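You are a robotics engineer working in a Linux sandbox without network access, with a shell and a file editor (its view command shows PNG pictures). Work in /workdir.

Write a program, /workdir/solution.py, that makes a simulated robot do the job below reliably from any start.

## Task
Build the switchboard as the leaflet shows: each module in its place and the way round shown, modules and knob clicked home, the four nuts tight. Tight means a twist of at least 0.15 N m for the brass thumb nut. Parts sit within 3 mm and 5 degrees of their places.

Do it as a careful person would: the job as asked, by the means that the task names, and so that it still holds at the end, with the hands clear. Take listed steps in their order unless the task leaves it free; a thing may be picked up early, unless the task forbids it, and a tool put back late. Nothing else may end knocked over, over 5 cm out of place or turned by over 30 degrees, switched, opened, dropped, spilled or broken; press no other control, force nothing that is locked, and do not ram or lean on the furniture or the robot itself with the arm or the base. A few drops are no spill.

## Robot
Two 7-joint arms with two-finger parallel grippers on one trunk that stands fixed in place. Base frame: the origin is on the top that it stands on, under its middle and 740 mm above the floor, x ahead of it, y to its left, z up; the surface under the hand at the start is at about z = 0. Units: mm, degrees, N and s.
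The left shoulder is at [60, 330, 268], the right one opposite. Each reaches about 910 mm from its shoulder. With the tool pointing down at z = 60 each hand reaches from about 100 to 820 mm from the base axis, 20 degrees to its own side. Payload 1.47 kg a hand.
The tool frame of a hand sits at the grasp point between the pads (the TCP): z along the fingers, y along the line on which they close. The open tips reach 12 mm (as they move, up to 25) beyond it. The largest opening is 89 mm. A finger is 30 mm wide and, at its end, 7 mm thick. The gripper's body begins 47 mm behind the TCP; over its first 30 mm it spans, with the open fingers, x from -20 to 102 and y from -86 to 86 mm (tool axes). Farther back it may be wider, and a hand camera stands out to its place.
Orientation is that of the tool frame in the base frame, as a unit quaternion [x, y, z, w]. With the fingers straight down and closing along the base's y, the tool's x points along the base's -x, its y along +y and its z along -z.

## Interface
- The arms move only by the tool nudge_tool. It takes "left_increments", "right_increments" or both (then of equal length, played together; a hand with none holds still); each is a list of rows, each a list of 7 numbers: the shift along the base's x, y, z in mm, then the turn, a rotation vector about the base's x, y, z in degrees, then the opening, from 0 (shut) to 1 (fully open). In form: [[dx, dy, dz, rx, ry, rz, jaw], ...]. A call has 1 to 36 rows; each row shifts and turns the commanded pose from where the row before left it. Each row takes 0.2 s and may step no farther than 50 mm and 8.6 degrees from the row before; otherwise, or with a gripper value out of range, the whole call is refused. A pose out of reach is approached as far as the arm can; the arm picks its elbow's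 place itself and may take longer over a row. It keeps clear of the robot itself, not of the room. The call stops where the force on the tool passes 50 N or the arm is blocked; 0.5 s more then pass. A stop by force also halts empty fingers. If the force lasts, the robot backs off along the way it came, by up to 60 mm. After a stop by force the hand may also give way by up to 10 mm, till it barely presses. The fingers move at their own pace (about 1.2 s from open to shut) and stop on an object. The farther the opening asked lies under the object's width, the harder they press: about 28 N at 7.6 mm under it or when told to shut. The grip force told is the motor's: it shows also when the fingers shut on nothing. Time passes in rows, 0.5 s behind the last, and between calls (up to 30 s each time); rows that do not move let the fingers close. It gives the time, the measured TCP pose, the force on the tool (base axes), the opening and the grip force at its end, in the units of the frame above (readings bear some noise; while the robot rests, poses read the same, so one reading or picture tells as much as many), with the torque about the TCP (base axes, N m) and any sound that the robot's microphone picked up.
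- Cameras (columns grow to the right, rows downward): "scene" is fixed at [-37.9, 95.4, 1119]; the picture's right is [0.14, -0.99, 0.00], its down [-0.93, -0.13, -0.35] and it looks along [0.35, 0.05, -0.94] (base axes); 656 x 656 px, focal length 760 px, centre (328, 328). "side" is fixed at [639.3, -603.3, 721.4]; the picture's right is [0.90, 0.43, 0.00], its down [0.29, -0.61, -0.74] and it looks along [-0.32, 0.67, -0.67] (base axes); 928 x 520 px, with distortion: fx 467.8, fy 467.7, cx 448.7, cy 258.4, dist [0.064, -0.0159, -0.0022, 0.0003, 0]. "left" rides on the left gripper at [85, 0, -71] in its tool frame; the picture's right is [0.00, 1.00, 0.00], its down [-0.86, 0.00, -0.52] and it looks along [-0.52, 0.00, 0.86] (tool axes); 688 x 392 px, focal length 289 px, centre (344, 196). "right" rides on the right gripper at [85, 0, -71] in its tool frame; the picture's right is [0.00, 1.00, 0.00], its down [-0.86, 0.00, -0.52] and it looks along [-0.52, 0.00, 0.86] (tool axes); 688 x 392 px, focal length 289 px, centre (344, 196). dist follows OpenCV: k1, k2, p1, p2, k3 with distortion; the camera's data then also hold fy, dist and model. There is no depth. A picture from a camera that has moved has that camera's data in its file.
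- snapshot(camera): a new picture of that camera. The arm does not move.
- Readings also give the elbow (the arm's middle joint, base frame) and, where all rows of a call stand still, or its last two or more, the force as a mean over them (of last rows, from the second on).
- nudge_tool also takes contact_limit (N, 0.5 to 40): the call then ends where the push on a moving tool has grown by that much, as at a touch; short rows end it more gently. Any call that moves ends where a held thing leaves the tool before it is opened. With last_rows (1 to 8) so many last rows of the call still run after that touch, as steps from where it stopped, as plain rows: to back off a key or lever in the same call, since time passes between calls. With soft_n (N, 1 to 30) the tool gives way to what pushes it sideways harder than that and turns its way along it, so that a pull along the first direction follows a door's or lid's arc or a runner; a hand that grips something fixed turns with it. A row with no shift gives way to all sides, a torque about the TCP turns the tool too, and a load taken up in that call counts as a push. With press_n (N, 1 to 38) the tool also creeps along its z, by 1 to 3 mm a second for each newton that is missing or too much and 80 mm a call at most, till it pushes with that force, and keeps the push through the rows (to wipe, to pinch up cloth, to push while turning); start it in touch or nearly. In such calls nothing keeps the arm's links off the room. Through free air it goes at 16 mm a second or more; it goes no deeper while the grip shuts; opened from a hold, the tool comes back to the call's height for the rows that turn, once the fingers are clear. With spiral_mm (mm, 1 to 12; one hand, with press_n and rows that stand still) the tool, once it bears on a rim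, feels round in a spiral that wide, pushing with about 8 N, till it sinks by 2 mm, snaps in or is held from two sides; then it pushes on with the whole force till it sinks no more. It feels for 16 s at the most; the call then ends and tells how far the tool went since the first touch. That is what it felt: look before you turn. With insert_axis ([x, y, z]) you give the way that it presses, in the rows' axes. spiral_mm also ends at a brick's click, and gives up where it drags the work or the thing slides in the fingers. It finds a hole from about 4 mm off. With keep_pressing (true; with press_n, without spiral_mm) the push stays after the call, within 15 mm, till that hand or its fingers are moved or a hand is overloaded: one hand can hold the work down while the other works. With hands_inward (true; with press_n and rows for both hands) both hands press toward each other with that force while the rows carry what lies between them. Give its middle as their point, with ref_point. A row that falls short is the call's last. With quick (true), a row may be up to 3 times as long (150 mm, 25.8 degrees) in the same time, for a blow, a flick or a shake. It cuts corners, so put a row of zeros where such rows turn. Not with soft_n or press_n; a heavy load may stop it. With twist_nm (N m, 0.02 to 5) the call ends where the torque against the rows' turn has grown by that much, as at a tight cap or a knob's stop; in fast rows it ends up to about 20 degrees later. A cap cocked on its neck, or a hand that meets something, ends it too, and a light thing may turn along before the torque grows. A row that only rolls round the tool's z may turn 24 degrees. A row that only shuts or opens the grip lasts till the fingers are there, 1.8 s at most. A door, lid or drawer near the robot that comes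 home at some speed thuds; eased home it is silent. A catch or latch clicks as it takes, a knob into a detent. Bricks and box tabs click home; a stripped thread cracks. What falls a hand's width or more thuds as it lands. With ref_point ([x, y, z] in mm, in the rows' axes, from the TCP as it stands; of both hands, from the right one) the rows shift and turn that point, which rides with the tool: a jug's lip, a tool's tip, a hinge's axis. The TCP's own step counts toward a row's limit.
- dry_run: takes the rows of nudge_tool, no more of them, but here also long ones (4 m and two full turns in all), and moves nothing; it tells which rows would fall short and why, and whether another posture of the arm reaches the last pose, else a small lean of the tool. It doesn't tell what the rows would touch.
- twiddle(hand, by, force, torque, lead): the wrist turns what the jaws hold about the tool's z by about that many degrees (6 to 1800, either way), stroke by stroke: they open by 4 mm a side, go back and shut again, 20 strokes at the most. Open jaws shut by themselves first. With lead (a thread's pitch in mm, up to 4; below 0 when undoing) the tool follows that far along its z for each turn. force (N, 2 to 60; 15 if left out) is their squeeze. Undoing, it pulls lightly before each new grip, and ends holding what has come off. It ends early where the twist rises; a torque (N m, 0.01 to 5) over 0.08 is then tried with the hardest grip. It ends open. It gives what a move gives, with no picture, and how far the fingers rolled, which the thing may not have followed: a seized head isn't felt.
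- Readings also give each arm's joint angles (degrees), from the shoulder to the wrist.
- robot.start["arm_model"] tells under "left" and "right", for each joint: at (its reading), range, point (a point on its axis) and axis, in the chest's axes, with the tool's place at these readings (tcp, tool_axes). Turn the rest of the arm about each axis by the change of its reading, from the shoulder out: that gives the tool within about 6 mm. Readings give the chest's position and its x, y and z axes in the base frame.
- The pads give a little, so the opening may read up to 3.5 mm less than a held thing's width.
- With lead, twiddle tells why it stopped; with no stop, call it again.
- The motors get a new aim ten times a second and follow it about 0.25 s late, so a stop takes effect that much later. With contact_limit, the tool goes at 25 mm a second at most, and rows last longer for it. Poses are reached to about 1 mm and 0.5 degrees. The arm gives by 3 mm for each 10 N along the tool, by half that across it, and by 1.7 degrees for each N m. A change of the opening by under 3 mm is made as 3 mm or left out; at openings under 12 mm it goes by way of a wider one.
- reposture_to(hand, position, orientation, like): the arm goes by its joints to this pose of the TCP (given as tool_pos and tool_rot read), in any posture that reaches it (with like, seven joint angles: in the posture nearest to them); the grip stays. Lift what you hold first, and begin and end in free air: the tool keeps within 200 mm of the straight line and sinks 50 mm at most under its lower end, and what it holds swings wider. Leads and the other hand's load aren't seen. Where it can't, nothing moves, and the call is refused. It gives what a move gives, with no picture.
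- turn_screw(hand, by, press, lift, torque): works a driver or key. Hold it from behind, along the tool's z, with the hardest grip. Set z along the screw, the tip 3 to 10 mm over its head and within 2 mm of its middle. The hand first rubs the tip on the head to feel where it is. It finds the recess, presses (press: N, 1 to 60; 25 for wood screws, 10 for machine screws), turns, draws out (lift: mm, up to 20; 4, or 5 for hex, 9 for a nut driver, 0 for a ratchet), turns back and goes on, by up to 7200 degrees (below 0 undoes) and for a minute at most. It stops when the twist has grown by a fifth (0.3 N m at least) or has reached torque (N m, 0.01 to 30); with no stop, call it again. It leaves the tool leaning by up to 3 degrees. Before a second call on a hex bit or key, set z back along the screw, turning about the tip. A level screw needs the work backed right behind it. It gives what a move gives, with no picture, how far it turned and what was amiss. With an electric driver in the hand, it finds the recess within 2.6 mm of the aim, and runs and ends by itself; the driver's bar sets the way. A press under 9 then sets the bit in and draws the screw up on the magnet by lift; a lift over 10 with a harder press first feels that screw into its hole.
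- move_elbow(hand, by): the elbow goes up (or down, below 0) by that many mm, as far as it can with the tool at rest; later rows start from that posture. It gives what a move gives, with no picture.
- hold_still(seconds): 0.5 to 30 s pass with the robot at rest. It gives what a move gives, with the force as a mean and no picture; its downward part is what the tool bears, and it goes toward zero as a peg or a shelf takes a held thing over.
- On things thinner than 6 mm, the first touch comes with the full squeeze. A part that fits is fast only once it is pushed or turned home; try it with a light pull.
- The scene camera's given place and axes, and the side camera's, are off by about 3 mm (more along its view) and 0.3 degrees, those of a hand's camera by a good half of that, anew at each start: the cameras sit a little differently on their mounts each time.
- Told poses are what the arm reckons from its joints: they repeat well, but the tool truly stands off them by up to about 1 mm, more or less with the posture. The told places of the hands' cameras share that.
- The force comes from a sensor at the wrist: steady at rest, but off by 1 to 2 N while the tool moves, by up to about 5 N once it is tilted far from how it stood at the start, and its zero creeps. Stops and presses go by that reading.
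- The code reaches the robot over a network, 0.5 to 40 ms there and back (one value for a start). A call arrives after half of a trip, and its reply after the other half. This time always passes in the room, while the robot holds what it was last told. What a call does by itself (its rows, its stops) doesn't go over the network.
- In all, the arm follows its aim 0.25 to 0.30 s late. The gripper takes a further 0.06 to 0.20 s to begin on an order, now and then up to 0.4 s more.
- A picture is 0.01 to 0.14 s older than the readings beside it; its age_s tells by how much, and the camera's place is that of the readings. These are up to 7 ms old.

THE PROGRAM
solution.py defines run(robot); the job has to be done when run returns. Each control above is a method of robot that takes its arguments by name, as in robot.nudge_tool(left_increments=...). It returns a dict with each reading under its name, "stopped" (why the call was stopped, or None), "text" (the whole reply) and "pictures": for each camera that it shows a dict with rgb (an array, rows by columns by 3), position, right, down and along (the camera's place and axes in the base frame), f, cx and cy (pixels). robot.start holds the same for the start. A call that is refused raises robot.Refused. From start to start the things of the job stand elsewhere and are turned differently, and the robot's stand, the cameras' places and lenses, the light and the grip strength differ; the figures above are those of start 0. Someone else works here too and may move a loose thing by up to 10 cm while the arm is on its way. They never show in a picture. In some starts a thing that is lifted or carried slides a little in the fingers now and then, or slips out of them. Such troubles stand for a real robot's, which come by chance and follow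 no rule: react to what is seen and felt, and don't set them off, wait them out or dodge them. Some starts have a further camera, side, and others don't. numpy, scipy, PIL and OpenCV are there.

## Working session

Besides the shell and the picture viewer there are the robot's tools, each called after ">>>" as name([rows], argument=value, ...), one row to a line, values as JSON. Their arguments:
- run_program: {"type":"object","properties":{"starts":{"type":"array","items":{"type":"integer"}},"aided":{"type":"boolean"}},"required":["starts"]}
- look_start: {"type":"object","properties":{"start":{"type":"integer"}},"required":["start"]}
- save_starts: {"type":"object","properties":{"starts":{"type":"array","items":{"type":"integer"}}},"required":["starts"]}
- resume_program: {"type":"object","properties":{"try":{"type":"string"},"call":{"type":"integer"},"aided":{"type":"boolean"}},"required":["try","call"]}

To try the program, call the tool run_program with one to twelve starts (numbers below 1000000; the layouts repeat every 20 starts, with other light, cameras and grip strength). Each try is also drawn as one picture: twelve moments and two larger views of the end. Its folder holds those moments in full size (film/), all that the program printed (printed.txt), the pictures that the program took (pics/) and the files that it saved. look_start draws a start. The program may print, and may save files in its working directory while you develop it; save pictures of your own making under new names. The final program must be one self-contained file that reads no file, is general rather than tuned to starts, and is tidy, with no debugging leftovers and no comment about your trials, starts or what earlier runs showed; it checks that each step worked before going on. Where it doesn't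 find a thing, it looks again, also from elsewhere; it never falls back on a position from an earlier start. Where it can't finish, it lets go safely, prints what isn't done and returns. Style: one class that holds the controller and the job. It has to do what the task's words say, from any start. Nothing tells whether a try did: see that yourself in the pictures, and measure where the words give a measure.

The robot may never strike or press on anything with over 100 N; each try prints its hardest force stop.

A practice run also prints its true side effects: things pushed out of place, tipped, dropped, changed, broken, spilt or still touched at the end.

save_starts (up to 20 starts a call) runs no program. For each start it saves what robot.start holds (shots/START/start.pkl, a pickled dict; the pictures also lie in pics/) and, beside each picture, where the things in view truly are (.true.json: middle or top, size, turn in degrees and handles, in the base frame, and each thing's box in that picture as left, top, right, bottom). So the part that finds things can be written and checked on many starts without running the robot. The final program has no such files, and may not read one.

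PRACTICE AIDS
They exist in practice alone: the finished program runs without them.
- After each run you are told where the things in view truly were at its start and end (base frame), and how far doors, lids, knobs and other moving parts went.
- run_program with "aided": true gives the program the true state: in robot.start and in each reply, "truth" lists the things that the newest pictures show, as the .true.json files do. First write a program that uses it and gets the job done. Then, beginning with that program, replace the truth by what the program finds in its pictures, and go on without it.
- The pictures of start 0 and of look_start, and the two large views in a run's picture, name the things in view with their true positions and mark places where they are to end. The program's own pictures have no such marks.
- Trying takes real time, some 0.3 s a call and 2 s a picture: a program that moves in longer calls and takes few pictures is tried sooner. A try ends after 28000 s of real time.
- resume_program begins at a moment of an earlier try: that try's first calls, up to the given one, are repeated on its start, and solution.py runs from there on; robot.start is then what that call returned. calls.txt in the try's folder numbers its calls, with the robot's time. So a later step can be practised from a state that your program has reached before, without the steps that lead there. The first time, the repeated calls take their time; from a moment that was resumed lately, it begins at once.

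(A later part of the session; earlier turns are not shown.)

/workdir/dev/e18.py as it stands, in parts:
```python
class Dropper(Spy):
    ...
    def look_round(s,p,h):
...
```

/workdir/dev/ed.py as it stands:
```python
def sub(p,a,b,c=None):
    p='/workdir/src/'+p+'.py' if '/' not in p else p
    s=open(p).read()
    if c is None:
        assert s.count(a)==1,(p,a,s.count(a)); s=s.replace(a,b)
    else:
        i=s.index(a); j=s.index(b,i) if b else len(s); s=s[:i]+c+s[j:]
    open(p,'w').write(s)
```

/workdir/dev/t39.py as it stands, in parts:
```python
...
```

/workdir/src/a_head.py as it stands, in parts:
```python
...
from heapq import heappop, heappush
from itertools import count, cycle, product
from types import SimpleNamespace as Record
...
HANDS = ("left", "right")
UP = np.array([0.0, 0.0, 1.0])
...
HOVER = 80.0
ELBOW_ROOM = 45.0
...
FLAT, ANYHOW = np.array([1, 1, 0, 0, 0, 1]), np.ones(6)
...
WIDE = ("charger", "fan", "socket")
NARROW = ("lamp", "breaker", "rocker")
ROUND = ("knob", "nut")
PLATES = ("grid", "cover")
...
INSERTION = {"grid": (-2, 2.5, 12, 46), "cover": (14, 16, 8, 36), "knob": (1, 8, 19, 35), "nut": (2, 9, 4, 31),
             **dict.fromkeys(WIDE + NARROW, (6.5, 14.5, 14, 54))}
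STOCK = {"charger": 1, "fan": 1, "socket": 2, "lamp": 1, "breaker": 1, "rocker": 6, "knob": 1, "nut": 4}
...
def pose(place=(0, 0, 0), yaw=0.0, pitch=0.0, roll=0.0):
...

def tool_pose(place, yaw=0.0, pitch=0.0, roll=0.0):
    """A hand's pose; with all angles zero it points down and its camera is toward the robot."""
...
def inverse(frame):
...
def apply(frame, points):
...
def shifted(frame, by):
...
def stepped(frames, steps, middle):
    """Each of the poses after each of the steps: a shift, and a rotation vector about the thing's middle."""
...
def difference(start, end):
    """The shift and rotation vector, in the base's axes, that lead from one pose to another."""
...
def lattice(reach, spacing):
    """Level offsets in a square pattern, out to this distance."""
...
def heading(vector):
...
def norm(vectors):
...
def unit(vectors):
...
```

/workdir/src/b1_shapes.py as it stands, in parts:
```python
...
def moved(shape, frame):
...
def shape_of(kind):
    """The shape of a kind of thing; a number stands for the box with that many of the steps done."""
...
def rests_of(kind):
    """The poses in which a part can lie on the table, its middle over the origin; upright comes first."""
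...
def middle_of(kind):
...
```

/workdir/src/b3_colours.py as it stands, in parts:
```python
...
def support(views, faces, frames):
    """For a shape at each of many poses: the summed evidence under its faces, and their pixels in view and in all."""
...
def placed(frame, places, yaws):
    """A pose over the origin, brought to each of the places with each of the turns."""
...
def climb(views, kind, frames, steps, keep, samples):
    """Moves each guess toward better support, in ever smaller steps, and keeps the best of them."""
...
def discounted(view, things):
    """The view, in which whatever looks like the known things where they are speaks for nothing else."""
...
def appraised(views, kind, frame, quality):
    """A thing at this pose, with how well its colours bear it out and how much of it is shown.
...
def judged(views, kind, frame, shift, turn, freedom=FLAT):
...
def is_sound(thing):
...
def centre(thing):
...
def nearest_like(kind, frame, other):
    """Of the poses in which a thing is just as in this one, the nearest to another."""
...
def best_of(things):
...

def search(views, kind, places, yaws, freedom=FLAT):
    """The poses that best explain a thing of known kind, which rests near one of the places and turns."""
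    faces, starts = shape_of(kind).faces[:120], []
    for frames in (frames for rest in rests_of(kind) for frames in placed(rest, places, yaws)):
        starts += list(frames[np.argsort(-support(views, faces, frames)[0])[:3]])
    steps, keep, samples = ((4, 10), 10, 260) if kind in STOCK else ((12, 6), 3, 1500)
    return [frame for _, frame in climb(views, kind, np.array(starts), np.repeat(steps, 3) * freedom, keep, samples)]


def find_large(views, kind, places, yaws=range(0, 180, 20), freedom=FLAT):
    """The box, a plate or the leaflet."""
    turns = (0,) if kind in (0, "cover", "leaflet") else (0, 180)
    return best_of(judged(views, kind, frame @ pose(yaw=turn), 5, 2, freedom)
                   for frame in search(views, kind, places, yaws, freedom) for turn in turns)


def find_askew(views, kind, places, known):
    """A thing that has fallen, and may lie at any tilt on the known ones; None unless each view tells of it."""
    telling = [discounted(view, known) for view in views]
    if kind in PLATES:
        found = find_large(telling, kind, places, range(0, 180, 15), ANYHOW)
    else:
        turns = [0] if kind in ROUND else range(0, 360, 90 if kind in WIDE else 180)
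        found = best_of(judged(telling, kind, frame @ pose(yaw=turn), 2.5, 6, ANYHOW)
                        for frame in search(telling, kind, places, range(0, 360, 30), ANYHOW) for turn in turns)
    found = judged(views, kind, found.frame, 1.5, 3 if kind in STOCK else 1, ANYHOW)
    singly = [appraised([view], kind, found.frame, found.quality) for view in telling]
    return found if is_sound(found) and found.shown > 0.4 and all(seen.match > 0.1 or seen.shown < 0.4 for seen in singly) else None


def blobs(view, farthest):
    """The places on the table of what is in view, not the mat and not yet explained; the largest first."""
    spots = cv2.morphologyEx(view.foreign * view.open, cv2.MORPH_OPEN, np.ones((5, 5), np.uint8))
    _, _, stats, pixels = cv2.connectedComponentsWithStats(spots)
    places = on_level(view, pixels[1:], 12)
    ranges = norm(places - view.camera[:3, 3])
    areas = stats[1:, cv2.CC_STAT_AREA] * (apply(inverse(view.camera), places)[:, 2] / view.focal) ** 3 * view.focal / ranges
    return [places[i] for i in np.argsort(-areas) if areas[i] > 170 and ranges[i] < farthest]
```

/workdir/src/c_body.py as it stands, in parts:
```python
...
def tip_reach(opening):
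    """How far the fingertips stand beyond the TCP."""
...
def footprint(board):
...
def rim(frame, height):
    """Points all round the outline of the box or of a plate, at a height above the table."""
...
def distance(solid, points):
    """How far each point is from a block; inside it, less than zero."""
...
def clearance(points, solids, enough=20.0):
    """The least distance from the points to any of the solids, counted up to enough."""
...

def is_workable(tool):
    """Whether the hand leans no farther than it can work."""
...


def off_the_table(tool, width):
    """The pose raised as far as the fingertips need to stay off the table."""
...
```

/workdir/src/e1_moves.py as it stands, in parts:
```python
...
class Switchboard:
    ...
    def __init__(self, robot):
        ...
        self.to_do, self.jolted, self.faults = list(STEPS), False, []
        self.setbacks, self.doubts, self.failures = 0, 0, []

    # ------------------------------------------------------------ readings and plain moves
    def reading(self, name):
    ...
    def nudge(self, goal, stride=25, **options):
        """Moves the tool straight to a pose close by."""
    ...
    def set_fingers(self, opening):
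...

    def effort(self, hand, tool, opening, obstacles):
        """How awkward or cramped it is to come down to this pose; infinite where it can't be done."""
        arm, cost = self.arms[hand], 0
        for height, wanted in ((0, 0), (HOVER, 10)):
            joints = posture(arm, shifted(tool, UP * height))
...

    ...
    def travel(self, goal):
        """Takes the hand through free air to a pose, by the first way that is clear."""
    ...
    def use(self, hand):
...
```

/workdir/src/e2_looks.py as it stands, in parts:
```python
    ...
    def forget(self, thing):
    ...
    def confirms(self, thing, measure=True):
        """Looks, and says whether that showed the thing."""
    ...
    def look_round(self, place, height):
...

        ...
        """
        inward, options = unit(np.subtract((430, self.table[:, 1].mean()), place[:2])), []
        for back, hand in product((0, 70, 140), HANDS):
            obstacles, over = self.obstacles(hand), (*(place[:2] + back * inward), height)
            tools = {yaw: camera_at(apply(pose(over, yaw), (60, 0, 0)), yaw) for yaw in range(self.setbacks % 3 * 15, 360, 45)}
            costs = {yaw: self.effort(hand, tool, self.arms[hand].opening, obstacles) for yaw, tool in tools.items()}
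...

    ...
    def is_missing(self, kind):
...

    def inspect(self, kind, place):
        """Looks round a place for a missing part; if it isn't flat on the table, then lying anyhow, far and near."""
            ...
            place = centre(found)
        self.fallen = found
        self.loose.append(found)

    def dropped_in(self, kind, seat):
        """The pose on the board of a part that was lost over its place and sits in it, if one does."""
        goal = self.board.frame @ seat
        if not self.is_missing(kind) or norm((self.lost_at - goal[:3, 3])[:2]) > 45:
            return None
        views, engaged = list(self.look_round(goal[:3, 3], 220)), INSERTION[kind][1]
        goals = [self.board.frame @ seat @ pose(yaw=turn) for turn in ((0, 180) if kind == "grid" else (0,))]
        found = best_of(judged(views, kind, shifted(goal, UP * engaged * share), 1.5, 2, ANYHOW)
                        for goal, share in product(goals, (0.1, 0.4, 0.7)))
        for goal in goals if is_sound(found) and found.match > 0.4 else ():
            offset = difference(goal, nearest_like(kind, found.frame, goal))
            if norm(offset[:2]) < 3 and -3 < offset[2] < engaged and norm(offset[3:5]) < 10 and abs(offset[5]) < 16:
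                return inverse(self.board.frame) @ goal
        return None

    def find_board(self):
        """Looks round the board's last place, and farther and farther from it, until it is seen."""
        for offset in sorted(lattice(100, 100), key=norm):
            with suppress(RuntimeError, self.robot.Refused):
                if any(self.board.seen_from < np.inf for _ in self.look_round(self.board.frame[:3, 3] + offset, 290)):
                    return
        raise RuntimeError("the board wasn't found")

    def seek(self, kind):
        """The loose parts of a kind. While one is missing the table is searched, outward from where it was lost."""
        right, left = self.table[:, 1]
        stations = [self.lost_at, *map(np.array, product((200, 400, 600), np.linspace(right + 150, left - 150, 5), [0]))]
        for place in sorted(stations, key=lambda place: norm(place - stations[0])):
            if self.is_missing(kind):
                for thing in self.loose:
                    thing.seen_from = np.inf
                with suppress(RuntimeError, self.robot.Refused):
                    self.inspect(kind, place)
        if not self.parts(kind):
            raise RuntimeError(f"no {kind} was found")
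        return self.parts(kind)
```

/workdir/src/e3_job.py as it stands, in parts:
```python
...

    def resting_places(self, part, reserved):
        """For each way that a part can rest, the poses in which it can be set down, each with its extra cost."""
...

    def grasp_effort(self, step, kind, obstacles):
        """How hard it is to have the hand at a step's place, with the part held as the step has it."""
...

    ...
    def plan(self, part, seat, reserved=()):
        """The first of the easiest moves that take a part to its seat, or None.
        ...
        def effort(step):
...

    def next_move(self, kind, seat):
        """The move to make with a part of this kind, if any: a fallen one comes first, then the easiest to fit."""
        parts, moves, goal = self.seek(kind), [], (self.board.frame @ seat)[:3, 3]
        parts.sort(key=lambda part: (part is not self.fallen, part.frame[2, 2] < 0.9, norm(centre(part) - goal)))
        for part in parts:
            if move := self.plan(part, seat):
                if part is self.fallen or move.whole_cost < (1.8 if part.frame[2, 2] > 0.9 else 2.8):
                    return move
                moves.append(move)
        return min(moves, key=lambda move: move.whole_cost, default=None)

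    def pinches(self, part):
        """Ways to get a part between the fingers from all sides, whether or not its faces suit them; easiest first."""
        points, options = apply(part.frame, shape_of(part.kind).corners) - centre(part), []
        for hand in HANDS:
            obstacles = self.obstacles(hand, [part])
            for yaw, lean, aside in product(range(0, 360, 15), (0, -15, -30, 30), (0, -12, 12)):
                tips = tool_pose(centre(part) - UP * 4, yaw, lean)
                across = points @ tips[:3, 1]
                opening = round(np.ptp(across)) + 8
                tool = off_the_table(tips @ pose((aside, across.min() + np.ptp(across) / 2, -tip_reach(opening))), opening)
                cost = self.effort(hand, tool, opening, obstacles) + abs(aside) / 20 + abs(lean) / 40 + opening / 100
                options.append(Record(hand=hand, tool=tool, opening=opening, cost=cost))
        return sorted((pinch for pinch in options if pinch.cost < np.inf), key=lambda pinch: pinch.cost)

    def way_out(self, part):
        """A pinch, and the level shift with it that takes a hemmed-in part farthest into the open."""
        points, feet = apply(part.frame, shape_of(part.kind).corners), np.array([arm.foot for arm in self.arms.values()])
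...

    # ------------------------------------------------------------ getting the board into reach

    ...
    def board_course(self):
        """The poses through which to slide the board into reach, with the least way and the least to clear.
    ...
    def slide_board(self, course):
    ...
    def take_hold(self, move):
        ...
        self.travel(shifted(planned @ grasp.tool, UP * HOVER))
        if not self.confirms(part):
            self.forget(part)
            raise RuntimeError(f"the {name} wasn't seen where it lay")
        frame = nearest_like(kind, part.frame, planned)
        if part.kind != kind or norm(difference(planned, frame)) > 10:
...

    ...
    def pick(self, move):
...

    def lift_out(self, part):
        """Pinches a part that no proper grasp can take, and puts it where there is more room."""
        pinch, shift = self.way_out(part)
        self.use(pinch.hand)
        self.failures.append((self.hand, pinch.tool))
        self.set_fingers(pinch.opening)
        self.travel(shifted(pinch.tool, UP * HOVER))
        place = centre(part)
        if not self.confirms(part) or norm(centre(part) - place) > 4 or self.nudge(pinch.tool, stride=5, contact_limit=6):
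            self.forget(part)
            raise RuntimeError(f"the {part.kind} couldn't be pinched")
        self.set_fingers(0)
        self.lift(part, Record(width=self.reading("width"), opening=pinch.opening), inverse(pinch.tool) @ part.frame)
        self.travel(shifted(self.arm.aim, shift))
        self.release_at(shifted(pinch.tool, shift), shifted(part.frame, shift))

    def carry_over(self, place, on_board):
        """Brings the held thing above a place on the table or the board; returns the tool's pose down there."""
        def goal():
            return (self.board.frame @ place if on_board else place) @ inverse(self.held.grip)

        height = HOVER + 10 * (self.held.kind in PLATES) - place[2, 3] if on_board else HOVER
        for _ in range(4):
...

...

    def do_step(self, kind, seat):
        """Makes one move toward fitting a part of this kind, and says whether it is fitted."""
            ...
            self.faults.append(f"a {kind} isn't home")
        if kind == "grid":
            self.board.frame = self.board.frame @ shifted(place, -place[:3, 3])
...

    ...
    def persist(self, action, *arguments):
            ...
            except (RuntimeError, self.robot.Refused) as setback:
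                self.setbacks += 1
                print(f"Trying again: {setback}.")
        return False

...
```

```bash
cd /workdir/dev; export OMP_NUM_THREADS=1; python t34.py 031_start45 knob 312,210 150 735 737 2>&1 | cut -c1-200; python t34.py 031_start41 rocker 353,255 150 772 774 2>&1 | cut -c1-200; python t39.py 45:735:297,210,59 45:737:297,210,59 45:730:297,210,59 41:772:340,248,72 41:774:340,248,72 41:767:340,248,72
```

```text
13 [ 311.4  239.2    0.  -109.4   -0.     0. ] q 0.46 m 0.82 shown 0.54 from 202
[]
t 1.018531322479248
 guess [296. 211.  64.  53.   7. 173.]
 guess [296. 211.  66.  54.   3. 178.]
 guess [296. 211.  66.  54.   3. 178.]
 guess [ 295.  207.   64. -126.   13.  161.]
knob [296.6 204.   51.2 -78.2 -15.  -14. ] q 0.33 m 0.43 shown 1.00 from 233 104
knob [ 298.3  211.7   49.8 -126.3   14.7  -12.8] q 0.33 m 0.44 shown 1.00 from 236 103
knob [ 296.8  207.3   45.1 -124.4   -4.9   -5.1] q 0.28 m 0.47 shown 1.00 from 240 76
knob [297.  207.   45.4  89.2   2.7   6.1] q 0.27 m 0.46 shown 1.00 from 239 73
final knob [296.9 205.2  51.2 -77.7 -15.2 -12.7] q 0.23 m 0.91 shown 1.00 from 233 False [(np.float64(0.36), np.float64(1.0)), (np.float64(0.53), np.float64(1.0))]
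11 [ 335.5  173.5    0.  -136.4   -0.     0. ] q 0.46 m 0.89 shown 0.78 from 226
[('rocker', array([436., 107.,  11.]))]
t 2.097423553466797
 guess [ 342.  255.   60. -126.   14.   -6.]
 guess [ 346.  255.   58. -127.   18.    2.]
 guess [ 359.   94.   74.   -3.   62. -138.]
 guess [ 359.  110.   86.  -49.   -6. -168.]
rocker [ 341.6  251.6   57.  -124.5    7.9   -1.2] q 0.47 m 0.18 shown 1.00 from 233 203
rocker [ 342.5  253.    56.6 -124.5   11.2   -1. ] q 0.45 m 0.18 shown 1.00 from 234 184
rocker [ 340.7  247.6   59.8 -123.5   -0.4    1.5] q 0.41 m 0.16 shown 1.00 from 229 138
rocker [341.9 251.9  56.8  55.9  -8.9   0.6] q 0.41 m 0.13 shown 1.00 from 233 107
final rocker [ 341.6  251.5   56.9 -124.4    7.8   -0.9] q 0.47 m 0.53 shown 1.00 from 233 True [(np.float64(0.09), np.float64(1.0)), (np.float64(0.3), np.float64(1.0))]
```

View /workdir/pics/a.png

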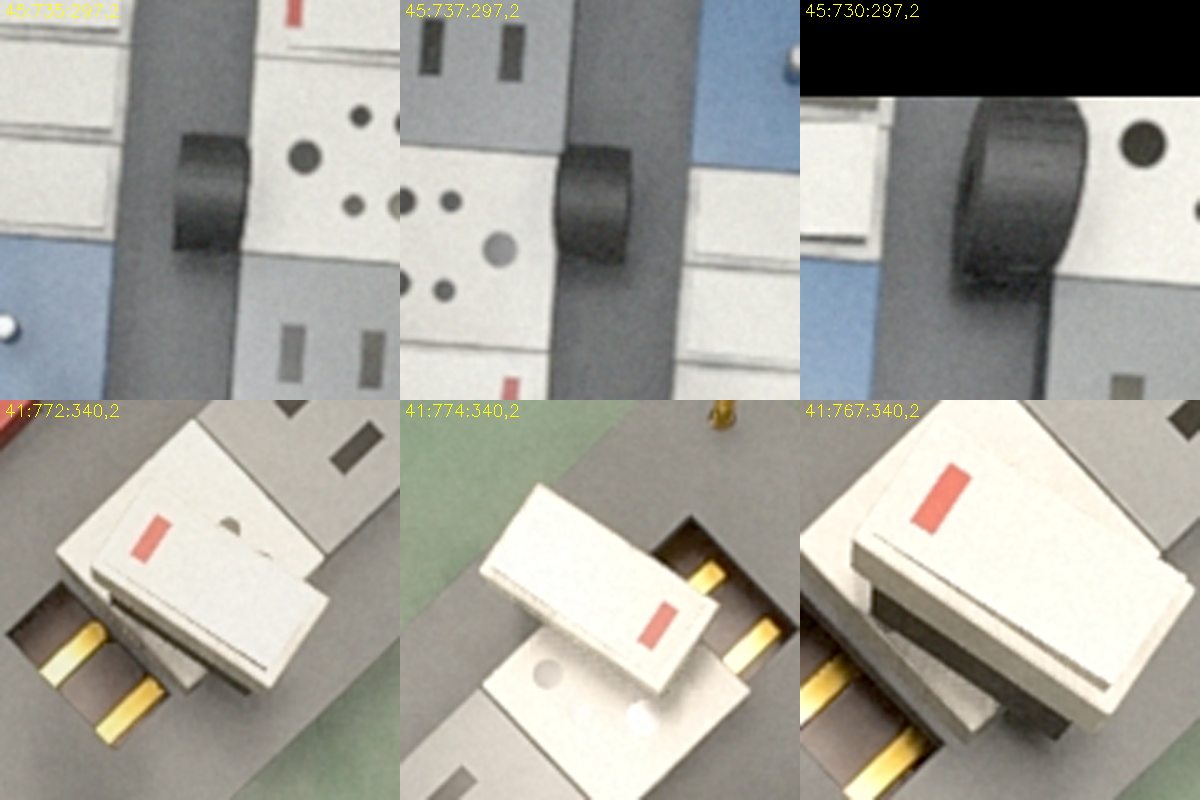

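```bash
cd /workdir/dev; cp -r ../src /tmp/src_031; python - <<'EOF'
from ed import sub
sub('a_head','from itertools import count, cycle, product','from itertools import count, cycle, islice, product')
sub('b3_colours','def search(views','def blobs(','''def search(views, kind, places, yaws, freedom=FLAT):
    """For each way that a thing can rest, the poses near the places and turns that best explain the views."""
    faces, found = shape_of(kind).faces[:120], []
    steps, samples = ((4, 10), 260) if kind in STOCK else ((12, 6), 1500)
    for rest in rests_of(kind):
        starts = [frames[np.argsort(-support(views, faces, frames)[0])[:3]] for frames in placed(rest, places, yaws)]
        found += climb(views, kind, np.vstack(starts), np.repeat(steps, 3) * freedom, 3, samples)
    return [frame for _, frame in found]


def find_large(views, kind, places, yaws=range(0, 180, 20), freedom=FLAT):
    """The box, a plate or the leaflet."""
    turns = (0,) if kind in (0, "cover", "leaflet") else (0, 180)
    return best_of(judged(views, kind, frame @ pose(yaw=turn), 5, 2, freedom)
                   for frame in search(views, kind, places, yaws, freedom) for turn in turns)


def tipped(views, kind, frame):
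    """The best fit of a thing near this pose; a small one is also tried cocked to each side."""
    tilts = np.vstack([np.zeros(3), *(side * 22 * frame[:3, :3].T for side in (-1, 1) if kind in STOCK)])
    return best_of(judged(views, kind, start, 2.5, 6 if kind in STOCK else 2, ANYHOW)
                   for start in stepped(frame[None], np.c_[0 * tilts, tilts], middle_of(kind))[0])


def find_askew(views, kind, places, known):
    """A thing that has fallen, and may lie at any tilt on the known ones; None unless each view tells of it."""
    telling = [discounted(view, known) for view in views]
    if kind in PLATES:
        found = find_large(telling, kind, places, range(0, 180, 15), ANYHOW)
    else:
        turns = [0] if kind in ROUND else range(0, 360, 90 if kind in WIDE else 180)
        found = best_of(judged(telling, kind, frame @ pose(yaw=turn), 2.5, 6, ANYHOW)
                        for frame in search(telling, kind, places, range(0, 360, 30), ANYHOW) for turn in turns)
        found = best_of(tipped(telling, kind, found.frame @ pose(yaw=turn)) for turn in turns)
    found = judged(views, kind, found.frame, 1.5, 3 if kind in STOCK else 1, ANYHOW)
    matches = [seen.match for seen in (appraised([view], kind, found.frame, 1) for view in telling) if seen.shown > 0.4]
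    return found if is_sound(found) and matches and min(matches) > 0.02 and max(matches) > 0.12 else None


''')
sub('e2_looks','''for yaw in range(self.setbacks % 3 * 15, 360, 45)}''','''for yaw in range(first_yaw, 360, 45)}''')
sub('e2_looks','''        inward, options = unit(np.subtract((430, self.table[:, 1].mean()), place[:2])), []
''','''        inward, options = unit(np.subtract((430, self.table[:, 1].mean()), place[:2])), []
        first_yaw = next(self.first_yaws)
''')
sub('e1_moves','''        self.setbacks, self.doubts, self.failures = 0, 0, []
''','''        self.doubts, self.vain_searches, self.failures, self.first_yaws = 0, 0, [], cycle((0, 15, 30))
''')
sub('e3_job','''                self.setbacks += 1
''','')
sub('e2_looks','    def dropped_in(','    def find_board','''    def dropped_in(self, kind, seat):
        """The pose on the board of a part that was lost over its place and sits in it, if one does.

        A module that is cocked there, or that stays high though it was pressed, counts as fallen.
        """
        goal = self.board.frame @ seat
        if not self.is_missing(kind) or norm((self.lost_at - goal[:3, 3])[:2]) > 45:
            return None
        views, engaged = list(self.look_round(goal[:3, 3], 220)), INSERTION[kind][1]
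        goals = [self.board.frame @ seat @ pose(yaw=turn) for turn in ((0, 180) if kind == "grid" else (0,))]
        found = best_of(tipped(views, kind, shifted(goal, UP * engaged * share)) for goal, share in product(goals, (0.1, 0.4, 0.7)))
        if not (self.is_missing(kind) and is_sound(found) and found.match > 0.4):
            return None
        for goal in goals:
            offset = difference(goal, nearest_like(kind, found.frame, goal))
            highest = 4 if kind in WIDE + NARROW and self.doubts > 1 else engaged
            if norm(offset[:2]) < 3 and -3 < offset[2] < highest and norm(offset[3:5]) < 9 and abs(offset[5]) < 16:
                return inverse(self.board.frame) @ goal
        if kind in WIDE + NARROW and found.quality > 0.5 and norm((centre(found) - goal[:3, 3])[:2]) < 6:
            self.note_fallen(found)
        return None

''')
sub('e2_looks','''        self.fallen = found
        self.loose.append(found)
''','''        self.note_fallen(found)
''')
sub('e2_looks','''    def inspect(self, kind, place):''','''    def note_fallen(self, thing):
        self.fallen = thing
        self.loose.append(thing)

    def inspect(self, kind, place):''')
sub('e2_looks','    def seek(self, kind):','','''    def seek(self, kind):
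        """The loose parts of a kind. A missing one is sought where it was lost, then outward over all the table."""
        right, left = self.table[:, 1]
        stations = product((200, 400, 600), np.linspace(right + 150, left - 150, 5), [0]) if self.vain_searches < 3 else ()
        for place in sorted([self.lost_at] * 2 + [*map(np.array, stations)], key=lambda place: norm(place - self.lost_at)):
            if self.is_missing(kind):
                for thing in self.loose:
                    thing.seen_from = np.inf
                with suppress(RuntimeError, self.robot.Refused):
                    self.inspect(kind, place)
        self.vain_searches += self.is_missing(kind)
        if not self.parts(kind):
            raise RuntimeError(f"no {kind} was found")
        return self.parts(kind)
''')
sub('e1_moves','    def effort(self','        arm, cost = self.arms[hand], 0','''    def effort(self, hand, tool, opening, obstacles, margins=(0, 10)):
        """How awkward or cramped it is to come down to this pose; infinite without the margins there and above it."""
''')
sub('e1_moves','for height, wanted in ((0, 0), (HOVER, 10)):','for height, wanted in zip((0, HOVER), margins):')
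sub('e3_job','    def resting_places(','    def grasp_effort','''    def open_spots(self, part, obstacles):
        """Places on the table with room for a part, the best first, and the extra cost of each."""
        spots = np.array(list(product(range(180, 660, 20), np.arange(*self.table[:, 1], 20)[4:-3], [0])))
        spots = np.vstack([centre(part) * (1, 1, 0), spots])
        room = np.min([distance(solid, spots + UP * 12) for solid in obstacles], axis=0)
        detour = norm(spots - centre(part)) + norm(spots - centre(self.board))
        costs, chosen = (detour - detour.min()) / 1200 + (80 - room).clip(0) / 150, []
        for i in np.argsort(costs):
            if room[i] > ELBOW_ROOM and len(chosen) < 24 and all(norm(spots[i] - spots[j]) > 55 for j in chosen):
                chosen.append(i)
        return spots[chosen], costs[chosen]

    def resting_places(self, part, reserved):
        """For each way that a part can rest, the poses in which it can be set down, each with its extra cost."""
        obstacles = self.obstacles(self.hand, [part]) + [footprint(frame) for frame in reserved]
        if part.kind in PLATES:
            stand = nearest_like("cover", self.stands[PLATES.index(part.kind)], part.frame)
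            frames = [stand @ pose(shift * (0.6, 1, 0)) for shift in lattice(50, 25) if norm(difference(stand, part.frame)) < 160]
            return [(pose(), [(frame, 0) for frame in frames if clearance(rim(frame, 30), obstacles) > 10])]
        spots, costs = self.open_spots(part, obstacles)
        return [(rest, [option for frames in placed(rest, spots, range(0, 360, 30)) for option in zip(frames, costs)])
                for rest in rests_of(part.kind) if len(spots)]

''')
sub('e3_job','    def next_move(','    # ------------------------------------------------------------ getting the board','''    def next_move(self, kind, seat):
        """A part of this kind and the move to make with it, if any: a fallen one comes first, then the easiest to fit."""
        parts, moves, goal = self.seek(kind), [], (self.board.frame @ seat)[:3, 3]
        parts.sort(key=lambda part: (part is not self.fallen, part.frame[2, 2] < 0.9, norm(centre(part) - goal)))
        for part in parts:
            move = self.plan(part, seat)
            if part is self.fallen or move and move.whole_cost < (1.8 if part.frame[2, 2] > 0.9 else 2.8):
                return part, move
            moves += [move] if move else []
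        move = min(moves, key=lambda move: move.whole_cost, default=None)
        return move.part if move else parts[0], move

    def way_out(self, part):
        """A pinch, and the shift with it that takes a hemmed-in or fallen part to an open spot on the table."""
        obstacles, options = {hand: self.obstacles(hand, [part]) for hand in HANDS}, []
        lowest = centre(part) * (1, 1, 0) + UP * apply(part.frame, shape_of(part.kind).corners)[:, 2].min()
        shifts = [spot - lowest for spot in self.open_spots(part, obstacles[self.hand])[0]
                  if norm(spot - lowest) > 30 and all(norm(spot - arm.foot) > 230 for arm in self.arms.values())]
        weighed = ((pinch.cost + self.effort(hand, pinch.tool, pinch.opening, obstacles[hand], (-2, 0)), hand, pinch)
                   for pinch in (pinches_of(part) if part.kind in STOCK else ()) for hand in HANDS)
        options = islice((option for option in weighed if option[0] < np.inf), 30)
        for (_, hand, pinch), shift in product(sorted(options, key=lambda option: option[0]), shifts):
            if self.effort(hand, off_the_table(shifted(pinch.tool, shift), pinch.opening), pinch.opening, obstacles[hand]) < np.inf:
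                return hand, pinch, shift
        raise RuntimeError(f"there is no way to take the {part.kind} to its place")

''')
sub('e3_job',"obstacles, options = {hand: self.obstacles(hand, [part]) for hand in HANDS}, []","obstacles = {hand: self.obstacles(hand, [part]) for hand in HANDS}")
sub('c_body','def is_workable(','''def pinches_of(part):
    """Ways to get some of a part between the fingers, however it lies; first those with most of it facing the pads."""
    faces, pinches = moved(shape_of(part.kind), part.frame).faces, []
    for yaw, lean, aside, height in product(range(0, 360, 15), (0, -15, -30, 30), (0, -12, 12), (-4, 3, 9)):
        tips = tool_pose(centre(part) + UP * height, yaw, lean) @ pose((aside, 0, 0))
        x, y, z = apply(inverse(tips), faces[:, :3]).T
        if (between := (np.abs(x) < 15) & (z < -1)).any():
            low, high = np.percentile(y[(np.abs(x) < 18) & (z < 3)], (0, 100))
            facing, opening = faces[:, 3:6] @ tips[:3, 1], round(high - low) + 9
            bite = min(faces[between & (np.abs(y - end) < 2.5) & (side * facing > 0.85), 6].sum() for end, side in ((low, -1), (high, 1)))
            pinches.append(Record(tool=off_the_table(tips @ pose((0, (low + high) / 2, -tip_reach(opening))), opening), opening=opening,
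                                  cost=80 / (bite + 15) + abs(aside) / 30 + abs(lean) / 40 + opening / 100))
    return sorted(pinches, key=lambda pinch: pinch.cost)


def is_workable(''')
sub('e3_job','    def lift_out(','    def carry_over','''    def lift_out(self, part):
        """Pinches a part that no proper grasp can take, and puts it where there is more room, to be looked at anew."""
        hand, pinch, shift = self.way_out(part)
        self.use(hand)
        self.failures.append((hand, pinch.tool))
        self.set_fingers(pinch.opening)
        self.travel(shifted(pinch.tool, UP * HOVER))
        place = centre(part)
        in_place = self.confirms(part) and norm(centre(part) - place) < 4
        self.forget(part)
        if not in_place or self.nudge(shifted(pinch.tool, (centre(part) - place) * (1, 1, 0)), stride=5, contact_limit=6):
            raise RuntimeError(f"the {part.kind} couldn't be pinched")
        self.set_fingers(0)
        if self.reading("width") < 8:
            raise RuntimeError(f"the fingers didn't close on the {part.kind}")
        tool = self.arm.aim
        self.lift(part, Record(width=self.reading("width"), opening=pinch.opening), inverse(tool) @ part.frame)
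        self.travel(shifted(tool, shift + UP * HOVER))
        self.release_at(shifted(tool, shift), shifted(part.frame, shift))
        self.forget(self.loose[-1])

''')
sub('e3_job','''        if not self.confirms(part):
            self.forget(part)
            raise RuntimeError(f"the {name} wasn't seen where it lay")
''','''        seen = self.confirms(part)
        if not seen or part is self.fallen and kind in STOCK:
            self.forget(part)
        if not seen:
            raise RuntimeError(f"the {name} wasn't seen where it lay")
''')
sub('e3_job','    def do_step(','        if kind == "grid":','''    def bring(self, kind, seat):
        """Makes one move toward having a part of this kind in its place; returns its pose on the board once it is."""
        if self.board.seen_from == np.inf:
            return self.find_board()
        if (place := self.dropped_in(kind, seat)) is not None:
            self.reach_for(kind, place)
            return place
        if course := self.board_course():
            return self.slide_board(course)
        part, move = self.next_move(kind, seat)
        if not move:
            return self.lift_out(part)
        if move.stage == "put" and kind in PLATES:
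            return self.slide(move, [move.frame])
        place = pose(seat[:3, 3], round(heading((inverse(self.board.frame) @ move.frame)[:, 0]) / 30) * 30)
        self.pick(move)
        if move.stage == "put":
            return self.set_down(move.frame)
        self.insert(place)
        return place

    def do_step(self, kind, seat):
        """Makes one move toward fitting a part of this kind, and says whether it is fitted."""
        if (place := self.bring(kind, seat)) is None:
            return False
        self.doubts += 1
        if not (self.lay_flat if kind in PLATES else self.screw_down if kind == "nut" else self.click_home)(kind, seat):
            if self.doubts < 5:
                raise RuntimeError(f"the {kind} didn't go home")
            self.faults.append(f"a {kind} isn't home")
''')
EOF
grep -n "pinches\|way_out\|setbacks" *.py | grep -v "^t4[12]\|^e[0-9]*.py" | cut -c1-160; cat drops.py | head -50
```

```text
drops.py:20:        try: pinch,shift=d.way_out(part)
offline.py:35:    def lift_out(s,p): s.out.append(f'LIFT {p.kind} {p.frame[:2,3].round()} {p.frame[2,2]:.1f}'); pinch,shift=s.way_out(p); p.frame=shifted(p.fram
t38.py:4:s.setbacks=getattr(s,'setbacks',0)
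t38.py:5:print(s.hand,s.joints(),s.table,s.arm.opening,s.setbacks)
t38.py:9:    tools={yaw: camera_at(apply(pose((*place[:2], height), yaw), (60, 0, 0)), yaw) for yaw in range(s.setbacks % 3 * 15, 360, 45)}
"""random drops: can the planner deal with them?"""
from offline import *
def trial(a):
    n,seed=a; rng=np.random.default_rng(seed*20+n); d=Dry(Fake(n)); d.n=n; d.seed=0; d.out=[]; d.survey(None)
    kind=rng.choice(['nut','nut','knob','rocker','rocker','socket','fan','lamp','breaker']); num=[k for k,*_ in STEPS].index(kind)
    if (c:=d.board_course()): d.board.frame=c[-1]
    for k,*_ in STEPS[:num]: p=d.parts(k)[0]; d.forget(p)
    d.loose=[t for t in d.loose if distance(footprint(d.board.frame),centre(t)[None])[0]>25]; d.board.kind=num; d.to_do=list(STEPS[num:])
    if d.parts(kind): d.forget(d.parts(kind)[0])
    ri=rng.integers(len(rests_of(kind))); rest=rests_of(kind)[ri]; obs=d.obstacles('left')
    while 1:
        p=d.board.frame[:3,3]+[*rng.uniform(-230,230,2),0]; T=pose(p,rng.uniform(0,360))@rest
        gap=clearance(apply(T,shape_of(kind).faces[:,:3]),obs,60)
        if 0<gap<50 and p[0]>150 and distance(footprint(d.board.frame),p[None])[0]>0: break
    part=Record(kind=kind,frame=T,quality=1,seen_from=100); d.loose.append(part); t=time.time()
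    m=d.plan(part,pose(STEPS[num][1:]))
    note=''
    for _ in range(2):
        if m: break
        try: pinch,shift=d.way_out(part)
        except RuntimeError: note+=' STUCK'; break
        note+=f' drag {shift[:2]}'; part.frame=shifted(part.frame,shift); m=d.plan(part,pose(STEPS[num][1:]))
    return f"{n},{seed} {kind} rest {ri} at {p[:2].round()} gap {gap:.0f} board {distance(footprint(d.board.frame),p[None])[0]:.0f} t {time.time()-t:.0f} "+(f"cost {m.whole_cost:.1f}" if m else 'NONE')+note
if __name__=='__main__':
    R=list(Pool(2).imap(trial,list(product(range(20),range(int(sys.argv[1]))))))
    print(len(R),'trials'); print('\n'.join(r for r in R if 'NONE' in r)); print('dragged',sum('drag' in r for r in R),'slow',sum(int(r.split(' t ')[1].split()[0])>8 for r in R))
```

```bash
cd /workdir; wc -l src/*.py dev/*.py | tail -70
```

```text
    13 dev/e16.py
    50 dev/e17.py
    34 dev/e18.py
    20 dev/e2.py
    37 dev/e3.py
    34 dev/e4.py
    17 dev/e5.py
    25 dev/e6.py
     9 dev/e7.py
    14 dev/e8.py
    13 dev/e9.py
     8 dev/ed.py
    20 dev/geo.py
    10 dev/geo2.py
    21 dev/grips.py
    11 dev/hov.py
    30 dev/kin.py
    44 dev/lab.py
    16 dev/mont.py
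    58 dev/offline.py
    18 dev/press.py
    10 dev/prof.py
    20 dev/rect.py
    43 dev/rp.py
    68 dev/shp.py
    23 dev/sol.py
    91 dev/spy.py
    18 dev/t1.py
    23 dev/t10.py
    10 dev/t11.py
     5 dev/t12.py
    12 dev/t13.py
    13 dev/t14.py
    16 dev/t15.py
    11 dev/t16.py
    17 dev/t17.py
    16 dev/t18.py
    13 dev/t19.py
    30 dev/t2.py
     6 dev/t20.py
    12 dev/t21.py
    35 dev/t22.py
    22 dev/t23.py
    16 dev/t24.py
    10 dev/t25.py
    20 dev/t26.py
    27 dev/t27.py
    32 dev/t28.py
    12 dev/t29.py
    22 dev/t3.py
    34 dev/t30.py
     7 dev/t31.py
     9 dev/t32.py
    22 dev/t33.py
    30 dev/t34.py
    13 dev/t35.py
    14 dev/t36.py
    23 dev/t37.py
    14 dev/t38.py
    11 dev/t39.py
    21 dev/t4.py
    18 dev/t40.py
    15 dev/t41.py
    14 dev/t42.py
    16 dev/t5.py
    34 dev/t6.py
    29 dev/t7.py
    10 dev/t8.py
    14 dev/t9.py
  3938 total
```

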